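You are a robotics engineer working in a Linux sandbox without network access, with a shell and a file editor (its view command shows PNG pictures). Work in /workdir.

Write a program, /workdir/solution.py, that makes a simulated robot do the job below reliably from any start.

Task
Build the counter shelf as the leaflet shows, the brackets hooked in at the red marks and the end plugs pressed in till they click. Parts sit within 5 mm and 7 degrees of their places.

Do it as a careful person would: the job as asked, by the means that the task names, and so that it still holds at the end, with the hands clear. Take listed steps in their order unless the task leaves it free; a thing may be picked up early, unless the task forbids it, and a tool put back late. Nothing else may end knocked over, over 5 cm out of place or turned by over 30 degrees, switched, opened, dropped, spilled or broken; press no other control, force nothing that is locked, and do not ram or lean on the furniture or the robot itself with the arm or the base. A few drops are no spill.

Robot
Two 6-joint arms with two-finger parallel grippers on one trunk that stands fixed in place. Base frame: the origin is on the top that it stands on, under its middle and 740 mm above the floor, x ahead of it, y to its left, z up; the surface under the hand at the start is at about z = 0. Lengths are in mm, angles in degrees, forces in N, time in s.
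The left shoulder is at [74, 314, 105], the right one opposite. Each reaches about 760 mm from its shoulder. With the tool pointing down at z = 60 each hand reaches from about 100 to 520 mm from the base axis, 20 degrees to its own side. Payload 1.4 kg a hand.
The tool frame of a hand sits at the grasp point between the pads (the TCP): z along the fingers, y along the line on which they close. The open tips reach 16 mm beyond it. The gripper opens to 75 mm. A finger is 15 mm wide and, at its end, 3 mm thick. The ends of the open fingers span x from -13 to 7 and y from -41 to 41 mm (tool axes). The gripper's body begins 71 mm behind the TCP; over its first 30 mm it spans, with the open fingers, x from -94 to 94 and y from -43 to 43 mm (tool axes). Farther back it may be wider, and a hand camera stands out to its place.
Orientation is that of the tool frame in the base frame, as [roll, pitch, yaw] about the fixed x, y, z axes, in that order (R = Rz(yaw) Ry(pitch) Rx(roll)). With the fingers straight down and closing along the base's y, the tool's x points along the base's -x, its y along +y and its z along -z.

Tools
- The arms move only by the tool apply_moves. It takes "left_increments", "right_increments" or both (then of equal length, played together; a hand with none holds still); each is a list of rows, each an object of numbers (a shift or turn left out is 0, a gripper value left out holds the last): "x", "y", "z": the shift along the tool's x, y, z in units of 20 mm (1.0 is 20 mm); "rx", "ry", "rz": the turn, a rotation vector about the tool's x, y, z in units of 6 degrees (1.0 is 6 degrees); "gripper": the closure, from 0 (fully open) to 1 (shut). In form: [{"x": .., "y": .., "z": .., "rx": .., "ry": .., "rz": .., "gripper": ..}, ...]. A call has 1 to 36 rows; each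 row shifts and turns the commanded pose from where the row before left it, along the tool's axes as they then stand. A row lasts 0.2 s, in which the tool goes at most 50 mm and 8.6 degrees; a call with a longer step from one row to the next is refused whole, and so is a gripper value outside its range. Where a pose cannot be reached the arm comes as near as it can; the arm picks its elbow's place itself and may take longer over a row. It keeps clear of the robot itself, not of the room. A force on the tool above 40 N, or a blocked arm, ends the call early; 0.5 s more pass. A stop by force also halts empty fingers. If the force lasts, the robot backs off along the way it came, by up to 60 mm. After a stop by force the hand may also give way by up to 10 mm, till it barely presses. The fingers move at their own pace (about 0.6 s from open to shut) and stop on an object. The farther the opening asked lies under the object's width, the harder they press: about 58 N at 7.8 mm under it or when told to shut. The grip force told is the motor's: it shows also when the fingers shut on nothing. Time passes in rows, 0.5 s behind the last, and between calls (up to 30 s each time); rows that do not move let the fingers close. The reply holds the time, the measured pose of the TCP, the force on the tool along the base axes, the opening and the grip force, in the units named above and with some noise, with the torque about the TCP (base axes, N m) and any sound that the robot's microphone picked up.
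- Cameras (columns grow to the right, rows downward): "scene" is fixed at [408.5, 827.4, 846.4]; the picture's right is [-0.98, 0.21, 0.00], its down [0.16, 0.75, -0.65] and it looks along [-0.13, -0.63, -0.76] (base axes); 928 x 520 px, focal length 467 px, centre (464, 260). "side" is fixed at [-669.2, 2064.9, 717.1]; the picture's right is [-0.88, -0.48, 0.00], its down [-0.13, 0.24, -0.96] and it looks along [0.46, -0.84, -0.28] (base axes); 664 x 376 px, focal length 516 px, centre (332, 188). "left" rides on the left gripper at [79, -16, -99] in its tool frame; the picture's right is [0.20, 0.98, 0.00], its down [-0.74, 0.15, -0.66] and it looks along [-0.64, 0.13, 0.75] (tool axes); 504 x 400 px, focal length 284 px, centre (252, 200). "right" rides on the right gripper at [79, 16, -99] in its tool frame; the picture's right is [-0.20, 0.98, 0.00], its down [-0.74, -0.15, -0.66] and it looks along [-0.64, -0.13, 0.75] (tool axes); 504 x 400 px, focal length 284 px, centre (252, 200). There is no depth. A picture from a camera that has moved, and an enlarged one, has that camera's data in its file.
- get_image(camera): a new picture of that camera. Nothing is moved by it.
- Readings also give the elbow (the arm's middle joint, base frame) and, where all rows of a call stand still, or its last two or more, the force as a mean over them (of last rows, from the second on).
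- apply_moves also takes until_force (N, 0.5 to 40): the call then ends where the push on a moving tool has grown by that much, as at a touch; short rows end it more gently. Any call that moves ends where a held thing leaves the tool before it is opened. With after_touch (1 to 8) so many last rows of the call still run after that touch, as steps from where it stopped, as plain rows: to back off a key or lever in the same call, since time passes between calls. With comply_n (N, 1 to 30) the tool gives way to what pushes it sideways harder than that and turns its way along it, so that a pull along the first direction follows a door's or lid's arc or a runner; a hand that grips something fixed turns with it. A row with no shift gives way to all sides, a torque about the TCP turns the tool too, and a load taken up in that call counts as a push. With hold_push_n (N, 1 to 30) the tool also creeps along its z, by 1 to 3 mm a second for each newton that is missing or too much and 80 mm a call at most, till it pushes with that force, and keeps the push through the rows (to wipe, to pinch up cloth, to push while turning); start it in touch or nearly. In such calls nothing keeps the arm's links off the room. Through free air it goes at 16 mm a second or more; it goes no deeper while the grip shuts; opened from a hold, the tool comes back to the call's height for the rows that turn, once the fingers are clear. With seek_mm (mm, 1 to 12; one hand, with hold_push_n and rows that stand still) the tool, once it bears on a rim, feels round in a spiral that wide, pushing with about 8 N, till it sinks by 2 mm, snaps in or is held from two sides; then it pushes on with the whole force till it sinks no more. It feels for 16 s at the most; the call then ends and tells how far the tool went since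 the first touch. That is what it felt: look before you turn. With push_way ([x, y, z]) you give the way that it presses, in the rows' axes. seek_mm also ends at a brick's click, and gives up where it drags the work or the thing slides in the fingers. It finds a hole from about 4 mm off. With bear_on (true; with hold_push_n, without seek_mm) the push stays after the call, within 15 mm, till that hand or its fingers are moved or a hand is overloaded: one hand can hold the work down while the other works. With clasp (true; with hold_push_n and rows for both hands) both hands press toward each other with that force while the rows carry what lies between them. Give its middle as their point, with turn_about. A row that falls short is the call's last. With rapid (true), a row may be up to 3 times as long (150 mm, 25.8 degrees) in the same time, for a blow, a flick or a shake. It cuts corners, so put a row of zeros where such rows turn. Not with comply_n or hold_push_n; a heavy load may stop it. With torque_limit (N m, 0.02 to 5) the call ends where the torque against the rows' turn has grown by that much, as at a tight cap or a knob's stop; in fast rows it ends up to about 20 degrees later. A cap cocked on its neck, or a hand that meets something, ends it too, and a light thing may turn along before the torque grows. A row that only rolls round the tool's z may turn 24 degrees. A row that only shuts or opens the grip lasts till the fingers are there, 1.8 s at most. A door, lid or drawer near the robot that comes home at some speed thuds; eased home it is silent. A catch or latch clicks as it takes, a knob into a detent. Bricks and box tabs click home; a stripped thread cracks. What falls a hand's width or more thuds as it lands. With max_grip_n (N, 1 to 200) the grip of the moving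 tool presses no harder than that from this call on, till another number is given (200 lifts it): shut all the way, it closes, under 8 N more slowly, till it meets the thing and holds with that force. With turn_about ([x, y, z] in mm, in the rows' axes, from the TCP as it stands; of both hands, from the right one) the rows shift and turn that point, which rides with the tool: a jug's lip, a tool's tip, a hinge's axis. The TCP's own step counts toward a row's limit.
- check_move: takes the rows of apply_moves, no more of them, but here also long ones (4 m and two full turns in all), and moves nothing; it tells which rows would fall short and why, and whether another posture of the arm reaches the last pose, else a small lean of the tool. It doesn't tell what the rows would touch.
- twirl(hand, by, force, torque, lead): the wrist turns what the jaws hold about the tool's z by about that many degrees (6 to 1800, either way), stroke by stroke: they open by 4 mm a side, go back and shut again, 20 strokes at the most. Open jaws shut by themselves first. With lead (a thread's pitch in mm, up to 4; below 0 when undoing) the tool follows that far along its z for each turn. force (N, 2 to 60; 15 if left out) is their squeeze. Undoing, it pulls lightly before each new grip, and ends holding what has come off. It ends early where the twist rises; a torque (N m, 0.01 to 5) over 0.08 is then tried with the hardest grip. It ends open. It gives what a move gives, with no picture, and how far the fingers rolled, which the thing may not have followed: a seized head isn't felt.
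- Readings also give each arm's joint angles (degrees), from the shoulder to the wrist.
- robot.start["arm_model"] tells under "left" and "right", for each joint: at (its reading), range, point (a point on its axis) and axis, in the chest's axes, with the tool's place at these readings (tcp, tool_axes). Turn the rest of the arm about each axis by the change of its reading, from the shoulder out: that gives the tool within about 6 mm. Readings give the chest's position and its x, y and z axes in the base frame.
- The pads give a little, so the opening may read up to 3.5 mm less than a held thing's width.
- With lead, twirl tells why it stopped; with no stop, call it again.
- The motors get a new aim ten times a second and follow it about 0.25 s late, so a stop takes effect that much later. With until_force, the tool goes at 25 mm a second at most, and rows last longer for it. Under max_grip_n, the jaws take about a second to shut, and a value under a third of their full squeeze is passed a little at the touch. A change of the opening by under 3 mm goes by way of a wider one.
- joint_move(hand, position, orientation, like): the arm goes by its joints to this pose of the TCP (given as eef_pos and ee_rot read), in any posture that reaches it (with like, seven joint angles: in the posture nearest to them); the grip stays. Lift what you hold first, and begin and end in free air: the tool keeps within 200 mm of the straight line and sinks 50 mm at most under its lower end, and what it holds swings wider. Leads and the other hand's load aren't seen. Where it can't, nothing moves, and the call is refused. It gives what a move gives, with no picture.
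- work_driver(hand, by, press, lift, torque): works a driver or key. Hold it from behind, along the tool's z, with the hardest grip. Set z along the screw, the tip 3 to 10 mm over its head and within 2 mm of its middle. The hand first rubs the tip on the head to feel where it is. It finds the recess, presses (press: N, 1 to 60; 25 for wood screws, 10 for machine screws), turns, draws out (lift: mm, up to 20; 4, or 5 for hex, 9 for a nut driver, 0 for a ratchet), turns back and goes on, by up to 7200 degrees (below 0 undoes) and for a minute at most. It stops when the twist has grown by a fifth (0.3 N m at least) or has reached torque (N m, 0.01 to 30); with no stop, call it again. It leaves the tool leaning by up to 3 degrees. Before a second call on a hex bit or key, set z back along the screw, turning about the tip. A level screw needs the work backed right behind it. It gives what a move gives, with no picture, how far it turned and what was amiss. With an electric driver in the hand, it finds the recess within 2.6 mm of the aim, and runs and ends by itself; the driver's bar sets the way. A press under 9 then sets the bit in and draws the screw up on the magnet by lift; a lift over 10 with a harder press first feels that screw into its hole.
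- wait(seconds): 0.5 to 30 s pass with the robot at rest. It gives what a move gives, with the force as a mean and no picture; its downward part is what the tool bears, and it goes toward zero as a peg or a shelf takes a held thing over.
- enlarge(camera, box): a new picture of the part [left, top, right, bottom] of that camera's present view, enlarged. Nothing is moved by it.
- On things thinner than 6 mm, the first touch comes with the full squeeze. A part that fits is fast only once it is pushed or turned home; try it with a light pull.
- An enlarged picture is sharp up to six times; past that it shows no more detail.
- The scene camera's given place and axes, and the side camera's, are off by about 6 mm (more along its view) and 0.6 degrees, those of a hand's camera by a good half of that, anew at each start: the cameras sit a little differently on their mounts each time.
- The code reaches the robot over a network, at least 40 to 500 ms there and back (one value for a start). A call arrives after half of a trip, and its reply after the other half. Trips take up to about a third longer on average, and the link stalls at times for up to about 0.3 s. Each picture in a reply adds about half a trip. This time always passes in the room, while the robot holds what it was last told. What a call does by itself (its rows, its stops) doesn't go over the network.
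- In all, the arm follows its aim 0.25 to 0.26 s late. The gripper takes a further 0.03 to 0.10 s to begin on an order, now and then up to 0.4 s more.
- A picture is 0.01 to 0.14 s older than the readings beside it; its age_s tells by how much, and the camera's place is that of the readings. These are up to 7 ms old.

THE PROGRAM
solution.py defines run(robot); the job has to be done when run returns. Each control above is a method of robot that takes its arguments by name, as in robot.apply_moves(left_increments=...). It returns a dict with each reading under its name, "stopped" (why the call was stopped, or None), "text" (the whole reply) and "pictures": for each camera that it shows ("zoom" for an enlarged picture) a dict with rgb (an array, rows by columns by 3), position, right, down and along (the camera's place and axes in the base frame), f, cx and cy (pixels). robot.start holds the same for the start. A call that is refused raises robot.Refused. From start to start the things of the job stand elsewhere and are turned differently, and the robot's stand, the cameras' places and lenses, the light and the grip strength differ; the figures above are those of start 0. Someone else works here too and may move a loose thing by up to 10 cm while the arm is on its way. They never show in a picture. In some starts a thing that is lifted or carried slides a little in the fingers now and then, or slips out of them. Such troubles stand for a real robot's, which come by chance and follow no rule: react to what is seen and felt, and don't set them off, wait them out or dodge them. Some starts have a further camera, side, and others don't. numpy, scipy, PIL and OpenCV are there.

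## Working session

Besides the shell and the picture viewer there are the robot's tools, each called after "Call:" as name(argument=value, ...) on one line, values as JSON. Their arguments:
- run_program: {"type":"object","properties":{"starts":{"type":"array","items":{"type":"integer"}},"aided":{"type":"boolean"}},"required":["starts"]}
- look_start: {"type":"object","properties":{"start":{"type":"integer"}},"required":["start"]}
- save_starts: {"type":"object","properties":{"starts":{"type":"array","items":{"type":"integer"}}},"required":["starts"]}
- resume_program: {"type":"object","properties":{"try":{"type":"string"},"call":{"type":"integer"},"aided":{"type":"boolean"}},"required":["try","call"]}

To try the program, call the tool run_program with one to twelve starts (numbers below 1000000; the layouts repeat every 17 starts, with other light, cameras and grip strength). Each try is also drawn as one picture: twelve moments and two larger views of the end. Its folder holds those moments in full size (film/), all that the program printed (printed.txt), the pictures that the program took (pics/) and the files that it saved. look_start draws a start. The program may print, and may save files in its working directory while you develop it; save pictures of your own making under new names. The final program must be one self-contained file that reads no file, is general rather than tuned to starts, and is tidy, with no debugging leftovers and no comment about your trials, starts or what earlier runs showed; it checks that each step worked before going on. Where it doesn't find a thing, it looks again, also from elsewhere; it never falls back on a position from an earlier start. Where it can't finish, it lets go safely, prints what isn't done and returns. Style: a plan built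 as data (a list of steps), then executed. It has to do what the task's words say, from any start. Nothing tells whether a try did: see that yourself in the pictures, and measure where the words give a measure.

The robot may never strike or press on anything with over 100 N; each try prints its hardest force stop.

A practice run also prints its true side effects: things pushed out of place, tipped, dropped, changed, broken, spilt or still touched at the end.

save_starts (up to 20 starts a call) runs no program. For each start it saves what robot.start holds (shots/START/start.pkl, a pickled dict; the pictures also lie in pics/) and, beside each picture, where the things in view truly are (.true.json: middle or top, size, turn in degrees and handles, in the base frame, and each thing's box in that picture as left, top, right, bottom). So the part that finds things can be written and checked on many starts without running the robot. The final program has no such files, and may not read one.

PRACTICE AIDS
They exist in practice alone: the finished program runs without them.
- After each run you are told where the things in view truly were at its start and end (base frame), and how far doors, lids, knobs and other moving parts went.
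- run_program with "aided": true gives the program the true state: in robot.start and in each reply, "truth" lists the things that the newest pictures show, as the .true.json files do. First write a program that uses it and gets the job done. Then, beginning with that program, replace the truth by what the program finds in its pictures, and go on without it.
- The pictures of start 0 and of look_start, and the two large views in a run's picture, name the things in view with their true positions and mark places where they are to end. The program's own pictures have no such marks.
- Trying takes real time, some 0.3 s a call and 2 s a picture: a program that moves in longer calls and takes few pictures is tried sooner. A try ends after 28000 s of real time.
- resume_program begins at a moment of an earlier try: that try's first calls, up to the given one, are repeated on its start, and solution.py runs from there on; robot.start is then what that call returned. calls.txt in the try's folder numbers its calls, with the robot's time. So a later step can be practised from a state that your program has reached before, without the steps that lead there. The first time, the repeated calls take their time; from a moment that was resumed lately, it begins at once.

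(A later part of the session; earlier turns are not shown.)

```bash
cd /workdir; cat src/e_arm.py src/f_motion.py
```

```text
# ---------------------------------------------------------------------------
# The arms: kinematics and bulk
# ---------------------------------------------------------------------------

LOW = np.array([-145, -80, 24, -87, -87, -117.0])
HIGH = np.array([145, 110, 168, 87, 87, 117.0])
JOINT_AXES = (2, 1, 1, 1, 2, 0)
LINKS = [np.eye(4), shift(20), shift(z=264) @ turn(y=-90), shift(245, 0, 60), shift(74), np.eye(4)]
TOOL = turn(y=90) @ shift(44, 0, 166.3)
WEIGHTS = [(1, (0, 0, 132), 13.7), (2, (120, 0, 55), 9.8), (3, (45, 0, 20), 4.4), (4, (10, 0, 0), 3.9), (6, (-35, 0, -110), 7.4)]
FLEX = np.array([0, 0.05, 0.06, 0.44, 0.66, 0])                 # degrees per N m, not read by the motors
BACKLASH = np.array([0.2, 0.08, 0.02, 0.07, 0.11, 0.08])        # degrees
FRICTION = np.array([0.45, 0.6, 0.4, 1.2, 1.2, 1.1])            # degrees by which a joint trails its aim
DRAG = np.array([0, 0.11, 0.13, 0, 0, 0])                       # more of it, per N m that the joint bears
DROOP = np.array([0, 0.05, 0.02, 0.2, 0, 0])                    # degrees per N m by which a motor rests below its aim
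GIVE = np.degrees(1 / np.array([80, 80, 80, 10, 10, 10.0]))     # degrees per N m by which a motor yields
GROUP = 10


def link_frames(q):
    """The frames of the six links and of the tool, from the shoulder (postures x 7 x 4 x 4)."""
    q = np.radians(np.reshape(q, (-1, 6)))
    frames, T = np.empty((len(q), 7, 4, 4)), np.eye(4)
    for k, axis in enumerate(JOINT_AXES):
        R, i, j = np.tile(np.eye(4), (len(q), 1, 1)), (axis + 1) % 3, (axis + 2) % 3
        R[:, i, i] = R[:, j, j] = np.cos(q[:, k])
        R[:, j, i], R[:, i, j] = np.sin(q[:, k]), -np.sin(q[:, k])
        frames[:, k] = T = T @ LINKS[k] @ R
    frames[:, 6] = T @ TOOL
    return frames


def tool_pose(q):
    return link_frames(q)[:, 6].reshape(*np.shape(q)[:-1], 4, 4)


def joints(T):
    """The joint angles for tool poses; NaN where a pose is out of reach."""
    x, y, z = (T[..., :3, k] for k in range(3))
    wrist = T[..., :3, 3] - 166.3 * z - 44 * x
    base = np.arctan2(wrist[..., 1], wrist[..., 0])
    out = np.stack([np.cos(base), np.sin(base), 0 * base], -1)
    left = np.cross((0, 0, 1), out)
    yaw = np.arcsin(np.clip((z * left).sum(-1), -1, 1))
    pitch = np.arctan2(-z[..., 2], (z * out).sum(-1))
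    roll = np.arctan2((x * left).sum(-1), (y * left).sum(-1))
    radius = np.hypot(wrist[..., 0], wrist[..., 1])
    u, w = radius - 20 - 74 * np.cos(pitch), wrist[..., 2] + 74 * np.sin(pitch)
    forearm = np.hypot(245, 60)
    cosine = (u * u + w * w - 264 ** 2 - forearm ** 2) / (2 * 264 * forearm)
    bend = np.arccos(np.where((abs(cosine) < 1) & (radius > 90), cosine, np.nan))
    shoulder = np.arctan2(u, w) - np.arctan2(forearm * np.sin(bend), 264 + forearm * np.cos(bend))
    elbow = bend + np.arctan2(60, 245)
    return wrap(np.degrees(np.stack([base, shoulder, elbow, pitch + np.pi / 2 - shoulder - elbow, yaw, roll], -1)))


def leeway(q):
    """How far the joints are from their nearest limit."""
    return np.nan_to_num(np.minimum(q - LOW, HIGH - q).min(-1), nan=-99)


def joint_screws(frames):
    """The screw of a degree of each joint (6 x 6)."""
    axes = frames[range(6), :3, JOINT_AXES]
    return np.vstack([np.radians(np.cross(frames[:6, :3, 3], axes)).T, axes.T])


def torques(frames, point, force):
    """The joint torques (N m) of a force (N) at a point."""
    return np.asarray(force) @ sway(np.array([point]))[0] @ joint_screws(frames) * (0.18 / np.pi)


def gravity(frames):
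    """The joint torques of the arm's own weight."""
    return sum(torques(frames, apply(frames[link], point), (0, 0, -weight)) * (np.arange(6) <= link)
               for link, point, weight in WEIGHTS)


def friction(q):
    """By how much each joint trails its aim in a posture."""
    return FRICTION + DRAG * abs(gravity(link_frames(q)[0]))


class Linkage(Body):
    """The joints of an arm. Its six freedoms are the errors of their angles."""

    def __init__(self, base, links):
        super().__init__("joints", parent=base)
        self.links, self.angles, self.errors = links, np.zeros(6), np.array([-0.1, 0.2, 0, 0, 1.0, 0.1])

    @property
    def setting(self):
        return self.errors

    def displace(self, setting, twist):
        self.errors = setting + twist
        self.frames = link_frames(self.angles + self.errors)[0]
        self.local = self.frames[6]
        for link, T in zip(self.links, self.frames):
            link.local = T

    def screws(self):
        return joint_screws(self.parent.pose @ self.frames)


def rods(side):
    """The arm's bulk: (link, one end, other end, radius); link 6 is the tool."""
    return [(0, (0, 0, -70), (10, 0, 0), 46), (1, (0, 0, 0), (0, 0, 264), 44), (2, (0, 0, 0), (55, 0, 55), 50),
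            (2, (45, 0, 58), (245, 0, 60), 38), (3, (0, 0, 0), (70, 0, 35), 38), (4, (0, 0, 0), (30, 0, 0), 33),
            (6, (-44, 0, -115), (-44, 0, -165), 31), (6, (-82, 0, -90), (-82, 0, -100), 15),
            (6, (-5, -8 * side, -121), (70, -18 * side, -121), 11), (6, (85, -18 * side, -107), (89, -18 * side, -111), 18)]


def rod_piece(a, b, radius):
    a, b = np.array(a, float), np.array(b, float)
    T = frame(a, b - a, (0.01, 1, 0.02))
    ends = (-0.8 * radius, norm(b - a) + 0.8 * radius)
    return apply(T, np.vstack([ring(0, 0, z, 1.04 * radius) for z in ends])), GREY, 0


def finger_shape(s, levels, creased=True):
    """The finger on the side s of the tool's y, from (range of x, thickness, z); its pad lies at y = 0."""
    levels = [(x, (0, thickness * s), z) for x, thickness, z in levels]
    return Shape([(layers(a, b), GREY, 0) for a, b in zip(levels, levels[1:])], creased=creased)


FINGERS = {s: finger_shape(s, [((-7, 7), 3.2, 16), ((-29, 8), 7, -13), ((-45, 8), 15, -32), ((-66, 8), 20, -43),
                               ((-94, 8), 23, -49), ((-94, 8), 26, -68)]) for s in (-1, 1)}
TIPS = {s: finger_shape(s, [((-6.2, 5.7), 2.5, 14.3), ((-28, 7.5), 6.3, -14.3), ((-39.1, 7.1), 14, -32)], False)
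        for s in (-1, 1)}
PALM = Shape([(box((-95, 10), 43, (-90, -63)), GREY, 0)])


def thinned(points, spacing):
    """Some of the points, about this far apart; the first ones are preferred."""
    kept, distance = [], np.full(len(points), np.inf)
    while distance.max() > 0.7 * spacing:
        kept.append(points[distance.argmax()])
        distance = np.minimum(distance, norm(points - kept[-1]))
    return np.array(kept)


def grouped(balls):
    """Balls (x, y, z, radius) in groups of near neighbours (groups x GROUP x 4)."""
    if len(balls) <= GROUP:
        return balls[None, np.arange(GROUP) % len(balls)]
    balls = balls[np.argsort(balls[:, np.ptp(balls[:, :3], axis=0).argmax()])]
    half = GROUP * int(np.ceil(len(balls) / GROUP / 2))
    return np.vstack([grouped(balls[:half]), grouped(balls[half:])])


@functools.cache
def shell(shape):
    """Groups of points all over a shape."""
    points = thinned(np.vstack([shape.corners, shape.point, shape.skin]), np.clip(shape.radius / 6, 6, 18))
    return grouped(np.column_stack([points, np.zeros(len(points))]))


def moved(T, balls):
    """Balls under poses (poses x ... x 4)."""
    T = np.reshape(T, (-1, 4, 4))
    centres = (balls[..., :3].reshape(-1, 3) @ T[:, :3, :3].transpose(0, 2, 1) + T[:, None, :3, 3])
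    centres = centres.reshape(len(T), *balls.shape[:-1], 3)
    return np.concatenate([centres, np.broadcast_to(balls[..., 3:], (*centres.shape[:-1], 1))], -1)


def clearance(groups, frames, planes, enough=25.0):
    """For each pose, how far groups of balls that ride on it stay from the solids, up to enough."""
    frames = np.reshape(frames, (-1, 4, 4))
    result = np.full(len(frames), enough)
    centres = (groups[..., :3].min(1) + groups[..., :3].max(1)) / 2
    radii = (norm(groups[..., :3] - centres[:, None]) + groups[..., 3]).max(1)
    middle = centres.mean(0)
    reach = (norm(centres - middle) + radii).max() + enough
    places = frames[:, :3, :3] @ middle + frames[:, :3, 3]
    which, piece = np.nonzero((places @ planes[:, :, :3].transpose(1, 2, 0) + planes[:, :, 3].T[:, None]).max(0) < reach)
    local = (planes[piece] @ frames[which]).transpose(1, 0, 2).astype(np.float32)
    pair, group = np.nonzero((local[..., :3] @ centres.T.astype(np.float32) + local[..., 3:]).max(0) < radii + enough)
    near, balls = local.transpose(1, 0, 2)[pair], groups[group].astype(np.float32)
    distance = (near[..., :3] @ balls[..., :3].transpose(0, 2, 1) + near[..., 3:]).max(1) - balls[..., 3]
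    np.minimum.at(result, which[pair], distance.min(1, initial=enough))
    return result


class Failed(Exception):
    """A step didn't work."""


class Lost(Failed):
    """A thing isn't where it was."""


class Arm:
    """One arm: where it is, where it may go, and the calls that move it."""

    def __init__(self, world, name, side):
        self.world, self.name, self.side = world, name, side
        self.shoulder = shift(60, 300 * side, 105.1)
        self.base = Body("base", None, self.shoulder @ shift(1.3, -1.3, -1.2) @ turn(y=-0.96))
        self.links = [Body("link", Shape([rod_piece(*r[1:]) for r in rods(side) if r[0] == k]), parent=self.base) for k in range(5)]
        self.linkage = Linkage(self.base, self.links)
        self.hand = Body(name + " hand", PALM, parent=self.linkage)
        self.fingers = [Body("finger", FINGERS[s], parent=self.hand) for s in (-1, 1)]
        self.wrist = Body("link", Shape([rod_piece(*r[1:]) for r in rods(side) if r[0] == 6]), parent=self.hand)
        self.balls = {}
        for link, a, b, radius in rods(side)[1:]:
            centres = np.linspace(a, b, 2 + int(norm(np.subtract(a, b)) / (0.8 * radius)))
            self.balls.setdefault(link, []).extend([*c, radius] for c in centres)
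        self.balls = {link: grouped(np.array(balls, float)) for link, balls in self.balls.items()}
        self.held, self.rough, self.motors, self.command, self.bias = None, False, None, None, np.zeros(6)
        self.rest = np.array([30 * side, -35, 90, 60, 0, 0.0])
        self.tremor = np.array([side, 1, -1, 1, side, side])
        start, belief = world.robot.start, world.belief
        self.read(start)
        picture = start["pictures"][name]
        self.camera = Body(name, None, inv(self.shoulder @ self.reading) @ camera_pose(picture), self.hand)
        self.lens = Lens(picture, self.camera)
        belief.loosen(self.base, (3.5, 2, 2, 0.25, 0.3, 0.25))
        belief.loosen(self.linkage, (0.3, 0.3, 0.3, 0.5, 1.3, 1.6))
        belief.loosen(self.hand, (0.7, 0.25))
        belief.loosen(self.camera, (3.8, 0.35))
        shared = np.zeros(len(belief.cov))
        shared[belief.own(self.base)][[0, 2]], shared[belief.own(self.linkage)][3] = (13, -2.5), 3.5
        belief.cov += np.outer(shared, shared)

    def read(self, reply):
        self.reading = inv(self.shoulder) @ shift(*reply[self.name + "_eef_pos"]) @ turn(*reply[self.name + "_ee_rot"])
        told, exact = reply[self.name + "_joint angles"], joints(self.reading)
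        told = np.array([-self.side * told[0], told[1], told[3], told[4], self.side * (told[5] - 90), -self.side * told[6]])
        self.motors = exact if abs(exact - told).max() < 0.3 else told
        self.gap, self.force = reply[self.name + "_finger_gap"], np.array(reply[self.name + "_ft_force"])
        if self.command is None:
            self.command = self.reading
        lag = np.nan_to_num((self.motors - joints(self.command)) / friction(self.motors)).clip(-1, 1)
        self.linkage.angles = self.motors + FLEX * gravity(link_frames(self.motors)[0]) + BACKLASH * lag
        self.linkage.displace(self.linkage.errors, 0)
        for finger, s in zip(self.fingers, (-1, 1)):
            finger.local = shift(y=s * self.gap / 2)

    def stirred(self, before):
        """After a move from a posture: what was known of the hand's own small error fades."""
        keep = np.exp(-self.sweep(self.motors, before) / 250) * 0.93
        self.hand.local = blend(np.eye(4), self.hand.local, keep)
        self.world.belief.loosen(self.hand, np.sqrt(1 - keep ** 2) * np.array([0.7, 0.25]), keep=keep)
        if self.held:
            self.world.belief.loosen(self.held, (0.4, 0.05, 0.4, 0.1, 0.5, 0.1), self.hand.pose)

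    @property
    def q(self):
        return self.linkage.angles + self.linkage.errors

    @property
    def bodies(self):
        return [self.hand, self.wrist, *self.fingers, *self.links]

    @property
    def other(self):
        return self.world.arms[self.world.arms[0] is self]

    def hand_at(self, T, gap):
        """The hand's bodies as they would stand at a pose."""
        places = [T, T] + [T @ shift(y=s * min(gap, 75) / 2) for s in (-1, 1)]
        return [Body(b.name, b.shape, place) for b, place in zip(self.bodies, places)]

    def ghost(self, q, gap=None):
        """The arm's bodies as they would stand in a posture."""
        frames = self.base.pose @ link_frames(q)[0]
        return self.hand_at(frames[6], self.gap if gap is None else gap) + [Body(b.name, b.shape, T) for b, T in zip(self.links, frames)]

    def posture(self, T):
        return joints(inv(self.base.pose) @ T)

    def leeway(self, q):
        return leeway(q - self.linkage.errors)

    def hand_balls(self, gap):
        fingers = [moved(shift(y=s * min(gap, 75) / 2), shell(FINGERS[s]))[0] for s in (-1, 1)]
        return np.vstack([self.balls[6], shell(PALM), *fingers])

    def room(self, q, blockers, gap=None, load=None, enough=25.0, hand=True):
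        """How far the arm, with a load (groups of balls in the tool frame), stays from the solids and from itself."""
        frames = self.base.pose @ link_frames(q)
        hand = self.hand_balls(self.gap if gap is None else gap) if hand else self.balls[6]
        hand = hand if load is None else np.vstack([hand, load])
        rooms = [clearance(hand, frames[:, 6], blockers, enough)]
        rooms += [clearance(self.balls[k], frames[:, k], blockers, enough) for k in range(1, 5)]
        rooms += [clearance(balls, np.linalg.solve(frames[:, k], frames[:, 6]), self.links[k].shape.planes) + enough - 17
                  for k, balls in enumerate((hand, hand, load)) if balls is not None]
        return np.min(rooms, 0)

    def apart(self, q, ghost, gap, enough=40.0):
        """How far the arm stays from the other arm's ghost; links count as bulkier than they are, as the robot wants."""
        frames = self.base.pose @ link_frames(q)
        balls = self.hand_balls(gap)
        rooms = [clearance(balls, frames[:, 6], solids(ghost[:4]), enough), clearance(balls, frames[:, 6], solids(ghost[4:]), enough + 22) - 22]
        return np.min(rooms + [clearance(self.balls[k], frames[:, k], solids(ghost), enough + 22) - 22 for k in range(1, 5)], 0)

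    def empty(self):
        """Whether the fingers have shut on nothing."""
        return self.gap < 5

    def load(self):
        return moved(self.held.local, shell(self.held.shape))[0] if self.held else None

    def sweep(self, a, b):
        """About how far (mm) the fastest point of the arm goes between postures."""
        return norm((b - a) * (8, 8, 6, 4.5, 3.5, 3.5 if self.held else 2))

    def height(self, q, load):
        """The lowest point of the hand and its load."""
        balls = np.vstack([self.hand_balls(self.gap)] + ([] if load is None else [load])).reshape(-1, 4)
        T = self.base.pose @ tool_pose(q)
        return (T[:, 2, :3] @ balls[:, :3].T - balls[:, 3]).min(1) + T[:, 2, 3]

    def route(self, goal, margin=22, high=100):
        """Postures from the present one to the goal, joined by free straight stretches that keep high."""
        blockers, load, start = self.world.blockers(self), self.load(), self.q
        ends, lows = self.room([start, goal], blockers, load=load), self.height([start, goal], load)

        def free(a, b):
            q = np.linspace(a, b, 2 + int(self.sweep(a, b) / 12))[1:]
            gone = np.column_stack([self.sweep(q, start), self.sweep(q, goal)])
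            bad = self.room(q, blockers, load=load) < np.minimum(margin, (ends + 0.1 * gone).min(1) - 1.5)
            bad |= self.height(q, load) < np.minimum(high, (lows + 0.15 * gone).min(1) - 12)
            bad |= np.isnan(joints(tool_pose(q - self.linkage.errors))[:, 1])
            return q[:np.append(bad, True).argmax()], len(q)

        def joined(a, b):
            q, count = free(a, b)
            return len(q) == count

        if joined(start, goal):
            return [start, goal]
        trees = [[[start]], [[goal]]]
        for attempt in range(700):
            target = start + RANDOM.random() * (goal - start) + (0, -15, -10, 0, 0, 0)
            target = target + RANDOM.standard_normal(6) * (15 + attempt / 14)
            target = np.clip(target, LOW + 4 + self.linkage.errors, HIGH - 4 + self.linkage.errors)
            found = []
            for tree in (trees if attempt % 2 else trees[::-1]):
                branch = tree[self.sweep(np.array([b[-1] for b in tree]), target).argmin()]
                q, count = free(branch[-1], target)
                if not len(q):
                    break
                tree += [branch + [p] for p in q[::-1][::10]][::-1]
                found.append(len(q) == count)
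                target = q[-1]
            if found[1:] == [True]:
                break
        else:
            raise Failed(f"no free way for the {self.name} arm")
        path = trees[0][-1] + trees[1][-1][-2::-1]
        for _ in range(14):
            i, j = sorted(RANDOM.integers(len(path) - 1, size=2))
            a, b = (path[k] + RANDOM.random() * (path[k + 1] - path[k]) for k in (i, j))
            if i < j and joined(a, b):
                path = path[:i + 1] + [a, b] + path[j + 1:]
        return path

    def led(self, aims):
        """The aims, with each joint led by as much as it will trail."""
        lead, result = np.nan_to_num(joints(self.command) - self.motors), []
        limits = np.linspace(friction(aims[0]), friction(aims[-1]), len(aims))
        for q, step, limit in zip(aims, np.diff(aims, axis=0, prepend=aims[:1]), limits):
            lead = (lead + 2 * step).clip(-limit, limit)
            result.append(q + lead)
        return np.array(result)

    def paced(self, path, mm=35.0, degrees=7.0):
        """The aims for a path, easing in and out."""
        path = [self.aim(q) for q in path]
        q = self.led(np.vstack([np.linspace(a, b, 2 + int(self.sweep(a, b) / 6)) for a, b in zip(path, path[1:])]))
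        T = tool_pose(q)
        turned = norm(rotvec(T[1:, :3, :3] @ T[:-1, :3, :3].transpose(0, 2, 1)))
        steps = np.max([norm(np.diff(T[:, :3, 3], axis=0)) / mm, turned / degrees, abs(np.diff(q, axis=0)).max(1) / 11], 0)
        done = np.r_[0, np.cumsum(steps + 1e-9)]
        pace = np.ones(int(np.ceil(done[-1] + 2.2)))
        pace[[1, -2]], pace[[0, -1]] = 0.65, 0.25
        return np.column_stack([np.interp(np.cumsum(pace) / pace.sum() * done[-1], done, column) for column in q.T])

    def aim(self, q, push=0):
        """The motor angles to command for a posture, bearing the load and pushing at its middle, else at the TCP."""
        frames = link_frames(q)[0]
        point = apply(frames[6] @ self.held.local, self.held.centre) if self.held else frames[6, :3, 3]
        force = np.add(push, (0, 0, PARTS[self.held.name].weight if self.held else 0))
        return q - self.linkage.errors - (FLEX + DROOP) * gravity(frames) + GIVE * torques(frames, point, force)

    def rows(self, aims):
        """The rows that command these motor angles, one after the other."""
        rows = []
        for T in tool_pose(np.clip(aims, LOW - 0.8, HIGH + 0.8)):
            step, self.command = inv(self.command) @ T, T
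            rows.append(dict(zip(("x", "y", "z", "rx", "ry", "rz"), np.r_[step[:3, 3] / 20, rotvec(step) / 6].tolist())))
        return rows

    def stand_off(self, T):
        """A pose near T, and in a straight line from it, that leaves room for a coarse move."""
        offsets = 32 * unit(grid(*[(0, -1, 1)] * 3))
        q = self.posture(np.array([[shift(*offset * share) @ T for offset in offsets] for share in (0.15, 0.3, 0.5, 0.75, 1)]))
        within = self.leeway(q) > 1.5
        room = np.full(within.shape, -99.0)
        room[within] = self.room(q[within], self.world.blockers(self), load=self.load())
        score = np.where(np.minimum.accumulate(room) > room[0, 0] - 0.5, np.minimum(room, 21), -99) - 0.3 * np.arange(5)[:, None]
        share, k = np.unravel_index(score.argmax(), score.shape)
        return self.base.pose @ tool_pose(q[share, k]) if score.max() > -50 else T

    def go(self, goal):
        """Moves to a posture by a free way. It may end some millimetres off."""
        if self.room(self.q, self.world.blockers(self), load=self.load())[0] < 14:
            self.glide(self.stand_off(self.hand.pose), pace=4, strength=1.6)
        self.world.play({self: self.paced(self.route(goal))})
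        self.bias *= 0.4

    def line(self, T, push=0, pace=3.0, strength=2.6, fade=10):
        """The aims for a straight move that ends with a push. A fading tremor keeps the joints from sticking."""
        start = self.hand.pose
        way = difference(start, T)
        count = int(max(norm(way[:3]), 3 * norm(way[3:])) / pace) + 1
        q = self.posture(np.array([blend(start, T, (k + 1) / count) for k in range(count)]) @ inv(self.hand.local))
        if self.leeway(q).min() < -1:
            raise Failed(f"out of the {self.name} arm's reach")
        aims, limit = np.array([self.aim(p) for p in q]), friction(q[-1])
        lead = 0.6 * np.clip(q - self.q, -limit, limit)
        pushing = np.linspace(aims[-1], self.aim(q[-1], push), 5 if np.any(push) else 1)
        aims = np.vstack([aims + lead, pushing[1:], pushing[[-1] * (fade + 1)]])
        size = np.r_[np.full(len(aims) - fade - 1, min(2.0, strength)), np.linspace(strength, 0.9, fade), 0]
        return aims + self.bias + (size * (-1) ** np.arange(len(aims))[::-1])[:, None] * self.tremor * limit

    def glide(self, T, **options):
        self.world.play({self: self.line(T, **options)}, rapid=True)
        return difference(self.hand.pose, T)

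    def hover(self, T, **options):
        """Glides to a pose in free air, and learns from how far off it ends."""
        miss = self.glide(T, **options)
        self.bias = np.clip(0.9 * self.bias + 0.45 * (self.posture(T @ inv(self.hand.local)) - self.q), -2, 2)
        return miss

    def set_gap(self, gap):
        if gap == 0 or abs(self.gap - gap) > 2:
            if self.sweep(joints(self.command), self.motors) > 12:
                self.world.play({self: self.motors[None]}, rapid=True)
            self.world.call("apply_moves", **{self.name + "_increments": [{"gripper": 1 - min(gap, 75) / 75}]})
            self.realign_if_short()

    def realign_if_short(self):
        if self.name + " hand out of reach" in self.world.text:
            self.realign()

    def realign(self):
        """Makes the robot's commanded pose and the one kept here the same again."""
        self.command = tool_pose(self.aim(self.q))
        T = self.shoulder @ self.command
        angles = Rotation.from_matrix(T[:3, :3]).as_euler("xyz", degrees=True)
        self.world.call("joint_move", hand=self.name, position=T[:3, 3].tolist(), orientation=angles.tolist())
```

```bash
cd /workdir; cat src/g_world.py src/h_grasps.py
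```

```text
# ---------------------------------------------------------------------------
# The world: the robot, the things around it, and looking at them
# ---------------------------------------------------------------------------

def upright_axes(body):
    """The base frame's axes at a body's middle."""
    return shift(*body.middle)


class World:
    def __init__(self, robot):
        self.robot, self.belief, self.things, self.clicks = robot, Belief(), [], 0
        self.arms = [Arm(self, "left", 1), Arm(self, "right", -1)]
        self.camera = Body("scene", None, camera_pose(robot.start["pictures"]["scene"]))
        self.lens = Lens(robot.start["pictures"]["scene"], self.camera)
        self.belief.loosen(self.camera, (6, 6, 10, 0.6, 0.6, 0.6))
        self.furnish(630)

    def furnish(self, wall):
        plates = [(box((22, 98), (y - 102, y + 102), (0, 4)), GREY, 0) for y in (-300, 300)]
        self.table = Body("table", Shape([(box((-150, 900), 1200, (-40, 0)), WOOD, 0), *plates]))
        self.room = Body("room", Shape([(box((wall, wall + 80), 1200, (0, 900)), GREY, 0), rod_piece((0, 0, 80), (-130, 0, 500), 30),
                                        (np.vstack([ring(0, 0, z, 53) for z in (0, 72)]), GREY, 0)]))

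    def add(self, kind, T, spread):
        body = Body(kind, SHAPES[kind], T)
        self.things.append(body)
        self.belief.loosen(body, spread, upright_axes(body))
        return body

    def holder(self, body):
        return next((arm for arm in self.arms if arm.held is body), None)

    def blockers(self, arm, without=()):
        """All that an arm must keep clear of."""
        things = [b for b in self.things if b is not arm.held]
        return solids([b for b in [self.table, self.room, *things, *arm.other.bodies] if b not in without])

    def call(self, name, **arguments):
        reply = getattr(self.robot, name)(**arguments)
        self.text = reply["text"]
        self.clicks += "click" in self.text
        if "left_eef_pos" in reply:
            for arm in self.arms:
                before = arm.motors
                arm.read(reply)
                if arm.name + "_increments" in arguments or arm.sweep(arm.motors, before) > 3:
                    arm.stirred(before)
        return reply

    def play(self, aims, **options):
        """Commands the motors of one arm or both, row by row."""
        count = max(len(a) for a in aims.values())
        commands, some = {arm: arm.command for arm in aims}, np.linspace(0, 1, min(count, 30) + 1)[1:]
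        self.call("check_move", **{arm.name + "_increments": arm.rows(a[np.round(some * (len(a) - 1)).astype(int)]) for arm, a in aims.items()})
        for arm in aims:
            arm.command = commands[arm]
        if "fall short" in self.text:
            raise Failed(self.text)
        for rows in np.array_split(np.arange(count), (count + 35) // 36):
            moves = {arm.name + "_increments": arm.rows(a[np.minimum(rows, len(a) - 1)]) for arm, a in aims.items()}
            stopped = self.call("apply_moves", **moves, **options)["stopped"]
            if stopped:
                for arm in aims:
                    arm.command = arm.reading
                raise Failed(stopped)
            for arm in aims:
                arm.realign_if_short()

    def scenery(self, eye):
        """What can hide things from a camera; eye is an arm or the world itself."""
        robot = [b for arm in self.arms for b in arm.bodies if arm is not eye or b is not arm.wrist]
        return self.things + robot

    def view(self, eye, spot=None, width=None):
        """A new picture, or one enlarged to show a width (mm) around a spot."""
        name = eye.camera.name
        if spot is None:
            return View(self.call("get_image", camera=name)["pictures"][name], eye.camera)
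        (pixel,), (depth,) = eye.lens.project([spot])
        size = eye.lens.size * np.clip(width * eye.lens.f / depth / eye.lens.size[1], 0.2, 0.8)
        corner = np.clip(pixel - size / 2, 0, eye.lens.size - size)
        zoom = self.call("enlarge", camera=name, box=[int(v) for v in (*corner, *(corner + size))])
        return View(zoom["pictures"]["zoom"], eye.camera)

    def digest(self, eye, view, wanted=()):
        """Fits what is known to a view, with a wider search for wanted things. Gives the things that it bears out."""
        belief, scene = self.belief, self.scenery(eye)
        shown = [b for b in self.things if b.name != "leaflet" and view.shows(view.project(apply(b.pose, b.shape.point[::5]))[0], -30).any()]
        for body in shown:
            belief.loosen(body, (0.06, 0.03))
        doubts = {b: belief.doubt(b, None if b.parent is None else b.parent) for b in shown}
        known = [b for b in shown if doubts[b] < 2.5 + min(doubts.values())]
        seen = [o.body for o in belief.fit(view, known, scene)]
        for body in shown:
            if body not in known:
                seen += [o.body for o in belief.fit(view, [body], scene, 0.5)]
        for body in wanted:
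            for size in (3, 8) if body in shown and body not in seen else ():
                start = belief.snapshot()
                self.unsettle(body, size)
                if belief.fit(view, [body], scene, 0.55):
                    seen.append(body)
                    break
                belief.restore(start)
        return seen

    def unsettle(self, body, size):
        """Allows for a thing having moved by about this many mm."""
        if self.holder(body):
            self.belief.loosen(body, size * np.array([1, 0.05, 1, 0.1, 1.2, 0.1]), self.holder(body).hand.pose)
        elif body.parent is None:
            tilt = 0.01 if body.name in FIXTURES else 0.2
            self.belief.loosen(body, size * np.array([1, 1, tilt, tilt, tilt, 40 / (20 + body.shape.radius)]), upright_axes(body))
        else:
            self.belief.loosen(body, (0.6 * size, 30 * size / (20 + body.shape.radius)))

    def look(self, eye, wanted=(), spots=(), width=90):
        """Looks with a camera, and closer at some spots. Gives the things that it saw."""
        seen = self.digest(eye, self.view(eye), wanted) if eye is not self or not len(spots) else []
        blockers = screens([b for b in self.scenery(eye) if b not in wanted])
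        for spot in spots:
            if eye.lens.shows(eye.lens.project([spot])[0])[0] and not hidden(eye.camera.pose[:3, 3], spot[None], blockers, 25)[0]:
                seen += self.digest(eye, self.view(eye, spot, width), [b for b in wanted if b not in seen and eye is not self])
        return seen

    def find_fingers(self, arm):
        """Finds how the hand's camera sits, from where it sees the fingertips."""
        tips = [Body("tip", TIPS[s], shift(y=s * arm.gap / 2), arm.hand) for s in (-1, 1)]
        view = self.view(arm, apply(arm.hand.pose, (-5, 0, 0)), 100)
        return len(self.belief.fit(view, tips, tips, 0.5)) == 2

    def vantages(self, arm, spots, bodies, ghosts=(), count=30, span=(130, 300)):
        """Postures from which the arm's camera tells where the bodies are at some spots, the best first."""
        spot, way = np.mean(spots, 0), unit(RANDOM.standard_normal((6000, 3)) + (0, 0, 0.5))
        eyes = spot + way * RANDOM.uniform(*span, (6000, 1))
        tools = frame(eyes, -way, RANDOM.standard_normal((6000, 3))) @ turn(x=-17) @ inv(arm.camera.local)
        q = arm.posture(tools)
        q = q[(arm.leeway(q) > 3) & (eyes[:, 2] > 60)][:300]
        q = q[arm.room(q, self.blockers(arm), enough=30) > 27] if len(q) else q
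        q = q[arm.room(q, solids([*arm.other.bodies, *ghosts]), enough=55) > 50][:count] if len(q) else q
        others = screens([b for b in self.scenery(arm) if b not in arm.bodies])
        lens, costs = copy.copy(arm.lens), []
        for T in arm.base.pose @ tool_pose(q):
            lens.camera = Body("camera", None, T @ arm.camera.local)
            hand = arm.hand_at(T, arm.gap)
            hiding = [np.vstack(pair) for pair in zip(others, screens(hand[:1] + hand[2:]))]
            cost = 0.0
            for body in bodies:
                at_spot = screws(shift(*min(spots, key=lambda s: norm(s - body.middle))))
                info = at_spot.T @ Outline(lens, body, hiding, 120).evidence()[0] @ at_spot
                spread = np.diag(np.linalg.inv(info + np.eye(6) / 4))
                cost += spread[:3].sum() + 0.5 * spread[3:].sum()
            costs.append(cost)
        return q[np.argsort(np.array(costs) * (1 + arm.sweep(q, arm.q) / 3000))]
# ---------------------------------------------------------------------------
# Grasps: how a part can be held, and which holds suit a place
# ---------------------------------------------------------------------------

SPARE, BACK, LIFT = 18.0, 34.0, 40.0    # the extra opening, and how far the hand stands off and lifts
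Grasp = collections.namedtuple("Grasp", "pose width firmness rough")


def flush_grasps(kind):
    """The holds with both pads flat on the part."""
    shape = SHAPES[kind]
    pad = grid(range(-29, 8, 2), 1, range(-15, 16, 2))
    pad = pad[TIPS[1].depth(pad) < 0]
    body = np.vstack([shell(PALM), grouped(np.array([[79, 0, -100, 30.0], [-44, 0, -120, 35]]))])
    for axis, width, points in PARTS[kind].grips:
        closing, across = np.eye(3)[axis], np.eye(3)[(axis + 1) % 3]
        G = np.array([frame(point, rot(angle * closing) @ across, flip * closing) @ shift(z=-6)
                      for point in points for angle in range(0, 360, 5 if shape.radius < 30 else 10) for flip in (1, -1)])
        fingers = np.vstack([moved(shift(y=s * (width / 2 + 1.5)), shell(TIPS[s]))[0] for s in (-1, 1)])
        for T in G[(clearance(body, G, shape.planes) > 6) & (clearance(fingers, G, shape.planes) > 0.5)]:
            spots = [apply(T, pad * (1, s * (width / 2 - 0.7), 1)) for s in (-1, 1)]
            spots = min((p[shape.depth(p) < 0] for p in spots), key=len)
            if len(spots) >= 12:
                lever = norm(np.cross(spots.mean(0) - shape.centre, closing))
                yield T, width, min(1, len(spots) / 80) ** 0.5 - lever * PARTS[kind].weight / 400, False


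def rough_grasps(kind):
    """Pinches on a part that lies flat. The pads may be askew to it, so it settles between them as it will."""
    corners = SHAPES[kind].corners
    thin = np.ptp(corners, axis=0).argmin()
    half = corners[:, thin].max()
    for (axis, width, middle), side, flip, lean, rock in itertools.product(
            PARTS[kind].flats, (1, -1), (1, -1), range(-45, 46, 15), (0, -9, 9, -18, 18)):
        up = side * np.eye(3)[thin]
        T = frame(middle, -up, flip * np.eye(3)[axis]) @ turn(x=rock) @ turn(y=lean) @ shift(z=-12)
        lowest = (apply(T, grid((-7, 7), (-width / 2 - SPARE / 2 - 3, width / 2 + SPARE / 2 + 3), 16)) @ up).min()
        overlap = 2 * half - 2 - width * np.sin(np.radians(abs(rock)))
        if overlap > 2:
            yield shift(*up * (3 - half - lowest)) @ T, width, overlap / 12 - 1.2 - abs(lean) / 200, True


@functools.cache
def grasps(kind):
    """All holds on a kind of part, as arrays: the tool in the part's frame, the width, and the firmness up to 1."""
    return Grasp(*map(np.array, zip(*flush_grasps(kind), *rough_grasps(kind))))


def some(holds, index):
    return Grasp(*(values[index] for values in holds))


def ease(arm, holds, stations, blockers):
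    """For each hold, how easy the hardest station is, from 0 (impossible) to 1.

    A station is (the part's pose, the extra opening, how far the hand stands back).
    """
    q = np.array([arm.posture(T @ holds.pose @ shift(z=-back)) for T, _, back in stations])
    slack = arm.leeway(q).min(0)
    room = np.where(slack > 2.5, 25.0, 0)
    for postures, (_, spare, back) in zip(q, stations):
        for width in np.unique(holds.width):
            part = np.nonzero((room > 1) & (holds.width == width))[0]
            if len(part):
                here = arm.room(postures[part], blockers, min(75, width + spare))
                room[part] = np.minimum(room[part], here - (2 if back == BACK else 0))
    return np.where(room > 1, 0.65 * np.minimum(1, np.sqrt(abs(room) / 12)) + 0.35 * np.minimum(1, slack / 14), 0)


def grip_stations(T):
    return [(T, SPARE, back) for back in (0, BACK / 2, BACK)]


def way_in(kind, place):
    """The part's poses on its way to its place."""
    return [place @ shift(*offset) for offset, _, _ in PARTS[kind].way]


def lift_stations(T):
    return grip_stations(T) + [(shift(z=LIFT) @ T, 0, 0)]


def pick_ease(arm, holds, part):
    return ease(arm, holds, lift_stations(part.pose), arm.world.blockers(arm, [part, *arm.other.bodies]))


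def place_ease(arm, holds, kind, place, without=()):
    """For each of the part's equal turns, and each hold."""
    blockers = arm.world.blockers(arm, [*without, *arm.other.bodies])
    places = [place @ turn(z=angle) for angle in PARTS[kind].turns]
    return np.array([ease(arm, holds, [(W, 0, 0) for W in way_in(kind, T)] + grip_stations(T), blockers) for T in places]) * ~holds.rough


def best_of(scores, count):
    """The indices of a varied lot of high scores."""
    order = np.argsort(-scores - 0.35 * RANDOM.random(len(scores)))
    return order[scores[order] > 0][:count]


class Meetings:
    """Ways to pass a part from hand to hand in the air."""

    def __init__(self, world, part, holds):
        self.world, self.part, self.holds = world, part, holds
        self.blockers = solids([world.table, world.room] + [b for b in world.things if b is not part])
        T = frame(RANDOM.uniform((120, -220, 170), (400, 220, 500), (5000, 3)), *RANDOM.standard_normal((2, 5000, 3)))
        T = T @ shift(*-part.centre)
        self.places = T[clearance(shell(part.shape), T, self.blockers, 60) > 55][:2000]

    def reach(self, arm, index):
        return np.array([arm.leeway(arm.posture(self.places @ G)) for G in self.holds.pose[index]])

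    def rate(self, arm, own, others):
        """For the arm's holds against the other arm's: how well the two go together, from 0 to 1."""
        holds, common = self.holds, (self.reach(arm, own) > 10) * 1.0 @ (self.reach(arm.other, others) > 10).T
        room = np.zeros(common.shape)
        for row, k in enumerate(own):
            hand = solids(arm.hand_at(holds.pose[k], holds.width[k] + SPARE) + arm.hand_at(holds.pose[k], holds.width[k])[2:])
            for width in np.unique(holds.width[others]):
                alike = (common[row] > 1) & (holds.width[others] == width)
                balls, G = arm.other.hand_balls(width + SPARE), holds.pose[others[alike]]
                room[row, alike] = clearance(balls, G, hand)
        return np.where(room > 7, 0.7 * np.sqrt(abs(room) / 25) + 0.3 * np.minimum(1, common / 25), 0)

    def place(self, arm, own, other):
        """Where the part can be while the arm and the other one have these holds, or None."""
        pair, holds = ((arm, own), (arm.other, other)), self.holds
        slack = np.minimum(*(self.reach(a, [k])[0] for a, k in pair))
        for T in self.places[best_of((slack > 7) * (np.minimum(slack, 25) / 25 + 1 - self.places[:, 2, 3] / 600), 25)]:
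            postures = [a.posture(np.array([T @ holds.pose[k] @ shift(z=-b) for b in (0, BACK / 2, BACK, BACK + 15)])) for a, k in pair]
            if all(a.leeway(q).min() > 4 and a.room(q, self.blockers, holds.width[k] + SPARE).min() > 22
                   and a.apart(q, a.other.ghost(p[0], holds.width[j]), holds.width[k] + SPARE).min() > 6
                   and a.room(q, solids([Body("part", self.part.shape, T)]), hand=False).min() > 15
                   for (a, k), (_, j), q, p in zip(pair, pair[::-1], postures, postures[::-1])):
                return T


# A leg of a part's journey: the arm takes it with a grasp, where it lies (at is None), from the other hand, or after
# it has been put down
Leg = collections.namedtuple("Leg", "arm grasp at rests", defaults=[None, False])


class Journey:
    """Finds the best way to bring a part to a place: directly, by putting it down once, or from hand to hand."""

    def __init__(self, world, part, place):
        self.world, self.part, self.place = world, part, place
        holds, holder = grasps(part.name), world.holder(part)
        if holder:
            own = (inv(part.local), holder.gap + 0.5, 1, holder.rough)
            holds = Grasp(*(np.concatenate([[value], rest]) for value, rest in zip(own, holds)))
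        self.holds, self.starts, self.ends, self.turns = holds, {}, {}, {}
        for arm in world.arms:
            taking = 1.0 * (np.arange(len(holds.pose)) == 0) * (arm is holder) if holder else pick_ease(arm, holds, part)
            placing = place_ease(arm, holds, part.name, place, [part])
            self.starts[arm], self.ends[arm] = self.merit(taking), self.merit(1.5 * placing.max(0))
            self.turns[arm] = np.array(PARTS[part.name].turns)[placing.argmax(0)]

    def merit(self, easy):
        return np.where(easy > 0, 1 + easy + 0.5 * self.holds.firmness + 0.08 * RANDOM.random(len(easy)), -99)

    def meetings(self):
        return Meetings(self.world, self.part, self.holds)

    def direct(self, arm):
        value = self.starts[arm] + self.ends[arm] + 8
        yield value.max(), [(arm, value.argmax())]

    def by_table(self, arm):
        """Only a plug stands well on the table."""
        first = best_of(self.starts[arm] * ~self.holds.rough, 12)
        if self.part.name != "plug" or not len(first):
            return
        places = np.array([shift(x, y, 10) @ turn(z=a) for x, y, a in RANDOM.uniform((120, -450, 0), (420, 450, 360), (700, 3))])
        others = solids([self.world.room] + [b for b in self.world.things if b is not self.part])
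        places = places[clearance(shell(self.part.shape), places, others, 30) > 28]

        def there(hand, index, values):
            holds = some(self.holds, np.tile(index, len(places)))
            holds = holds._replace(pose=np.repeat(places, len(index), 0) @ holds.pose)
            easy = ease(hand, holds, lift_stations(np.eye(4)), self.world.blockers(hand, [self.part, *hand.other.bodies]))
            easy = easy.reshape(len(places), -1)
            return np.where(easy > 0, easy + values[index], -99)

        before = there(arm, first, self.starts[arm])
        for taker in self.world.arms:
            steep = self.holds.pose[:, 2, 2] < -0.55
            last = best_of(self.ends[taker] * steep, 16)
            if len(last):
                after = there(taker, last, self.ends[taker])
                k = (before.max(1) + after.max(1)).argmax()
                yield before[k].max() + after[k].max() + 5.8, [(arm, first[before[k].argmax()]), (taker, last[after[k].argmax()], places[k], True)]

    def across(self, arm):
        first, last = best_of(self.starts[arm], 30), best_of(self.ends[arm.other], 50)
        if len(first) and len(last):
            rating = self.meetings.rate(arm, first, last)
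            value = (self.starts[arm][first, None] + self.ends[arm.other][last] + rating + 5.8) * (rating > 0)
            for i, j in zip(*np.unravel_index(best_of(value.ravel(), 12), value.shape)):
                at = self.meetings.place(arm, first[i], last[j])
                if at is not None:
                    yield value[i, j], [(arm, first[i]), (arm.other, last[j], at)]
                    return

    def there_and_back(self, arm):
        first, last = best_of(self.starts[arm], 20), best_of(self.ends[arm], 20)
        if len(first) and len(last):
            middle = best_of(0.3 * self.holds.firmness, 200)
            ratings = [self.meetings.rate(arm, own, middle) for own in (first, last)]
            before, after = (np.where(rating > 0, rating + value[:, None], -99)
                             for rating, value in zip(ratings, (self.starts[arm][first], self.ends[arm][last])))
            value = before.max(0) + after.max(0) + 0.5 * self.holds.firmness[middle] + 3.3
            for m in best_of(value, 12):
                i, j = first[before[:, m].argmax()], last[after[:, m].argmax()]
                at = [self.meetings.place(arm, k, middle[m]) for k in (i, j)]
                if at[0] is not None and at[1] is not None:
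                    yield value[m], [(arm, i), (arm.other, middle[m], at[0]), (arm, j, at[1])]
                    return

    def best(self):
        """Its merit (0 if there is none), its legs, and the place in the turn that suits."""
        value, legs = 0, None
        for way, enough in ((self.direct, 12.3), (self.by_table, 11), (self.across, 11), (self.there_and_back, 0)):
            value, legs = max([(value, legs)] + [found for arm in self.world.arms for found in way(arm)], key=lambda f: f[0])
            if value > enough:
                arm, k, *_ = legs[-1]
                return value, [Leg(a, some(self.holds, i), *rest) for a, i, *rest in legs], self.place @ turn(z=self.turns[arm][k])
        return 0, None, None
```

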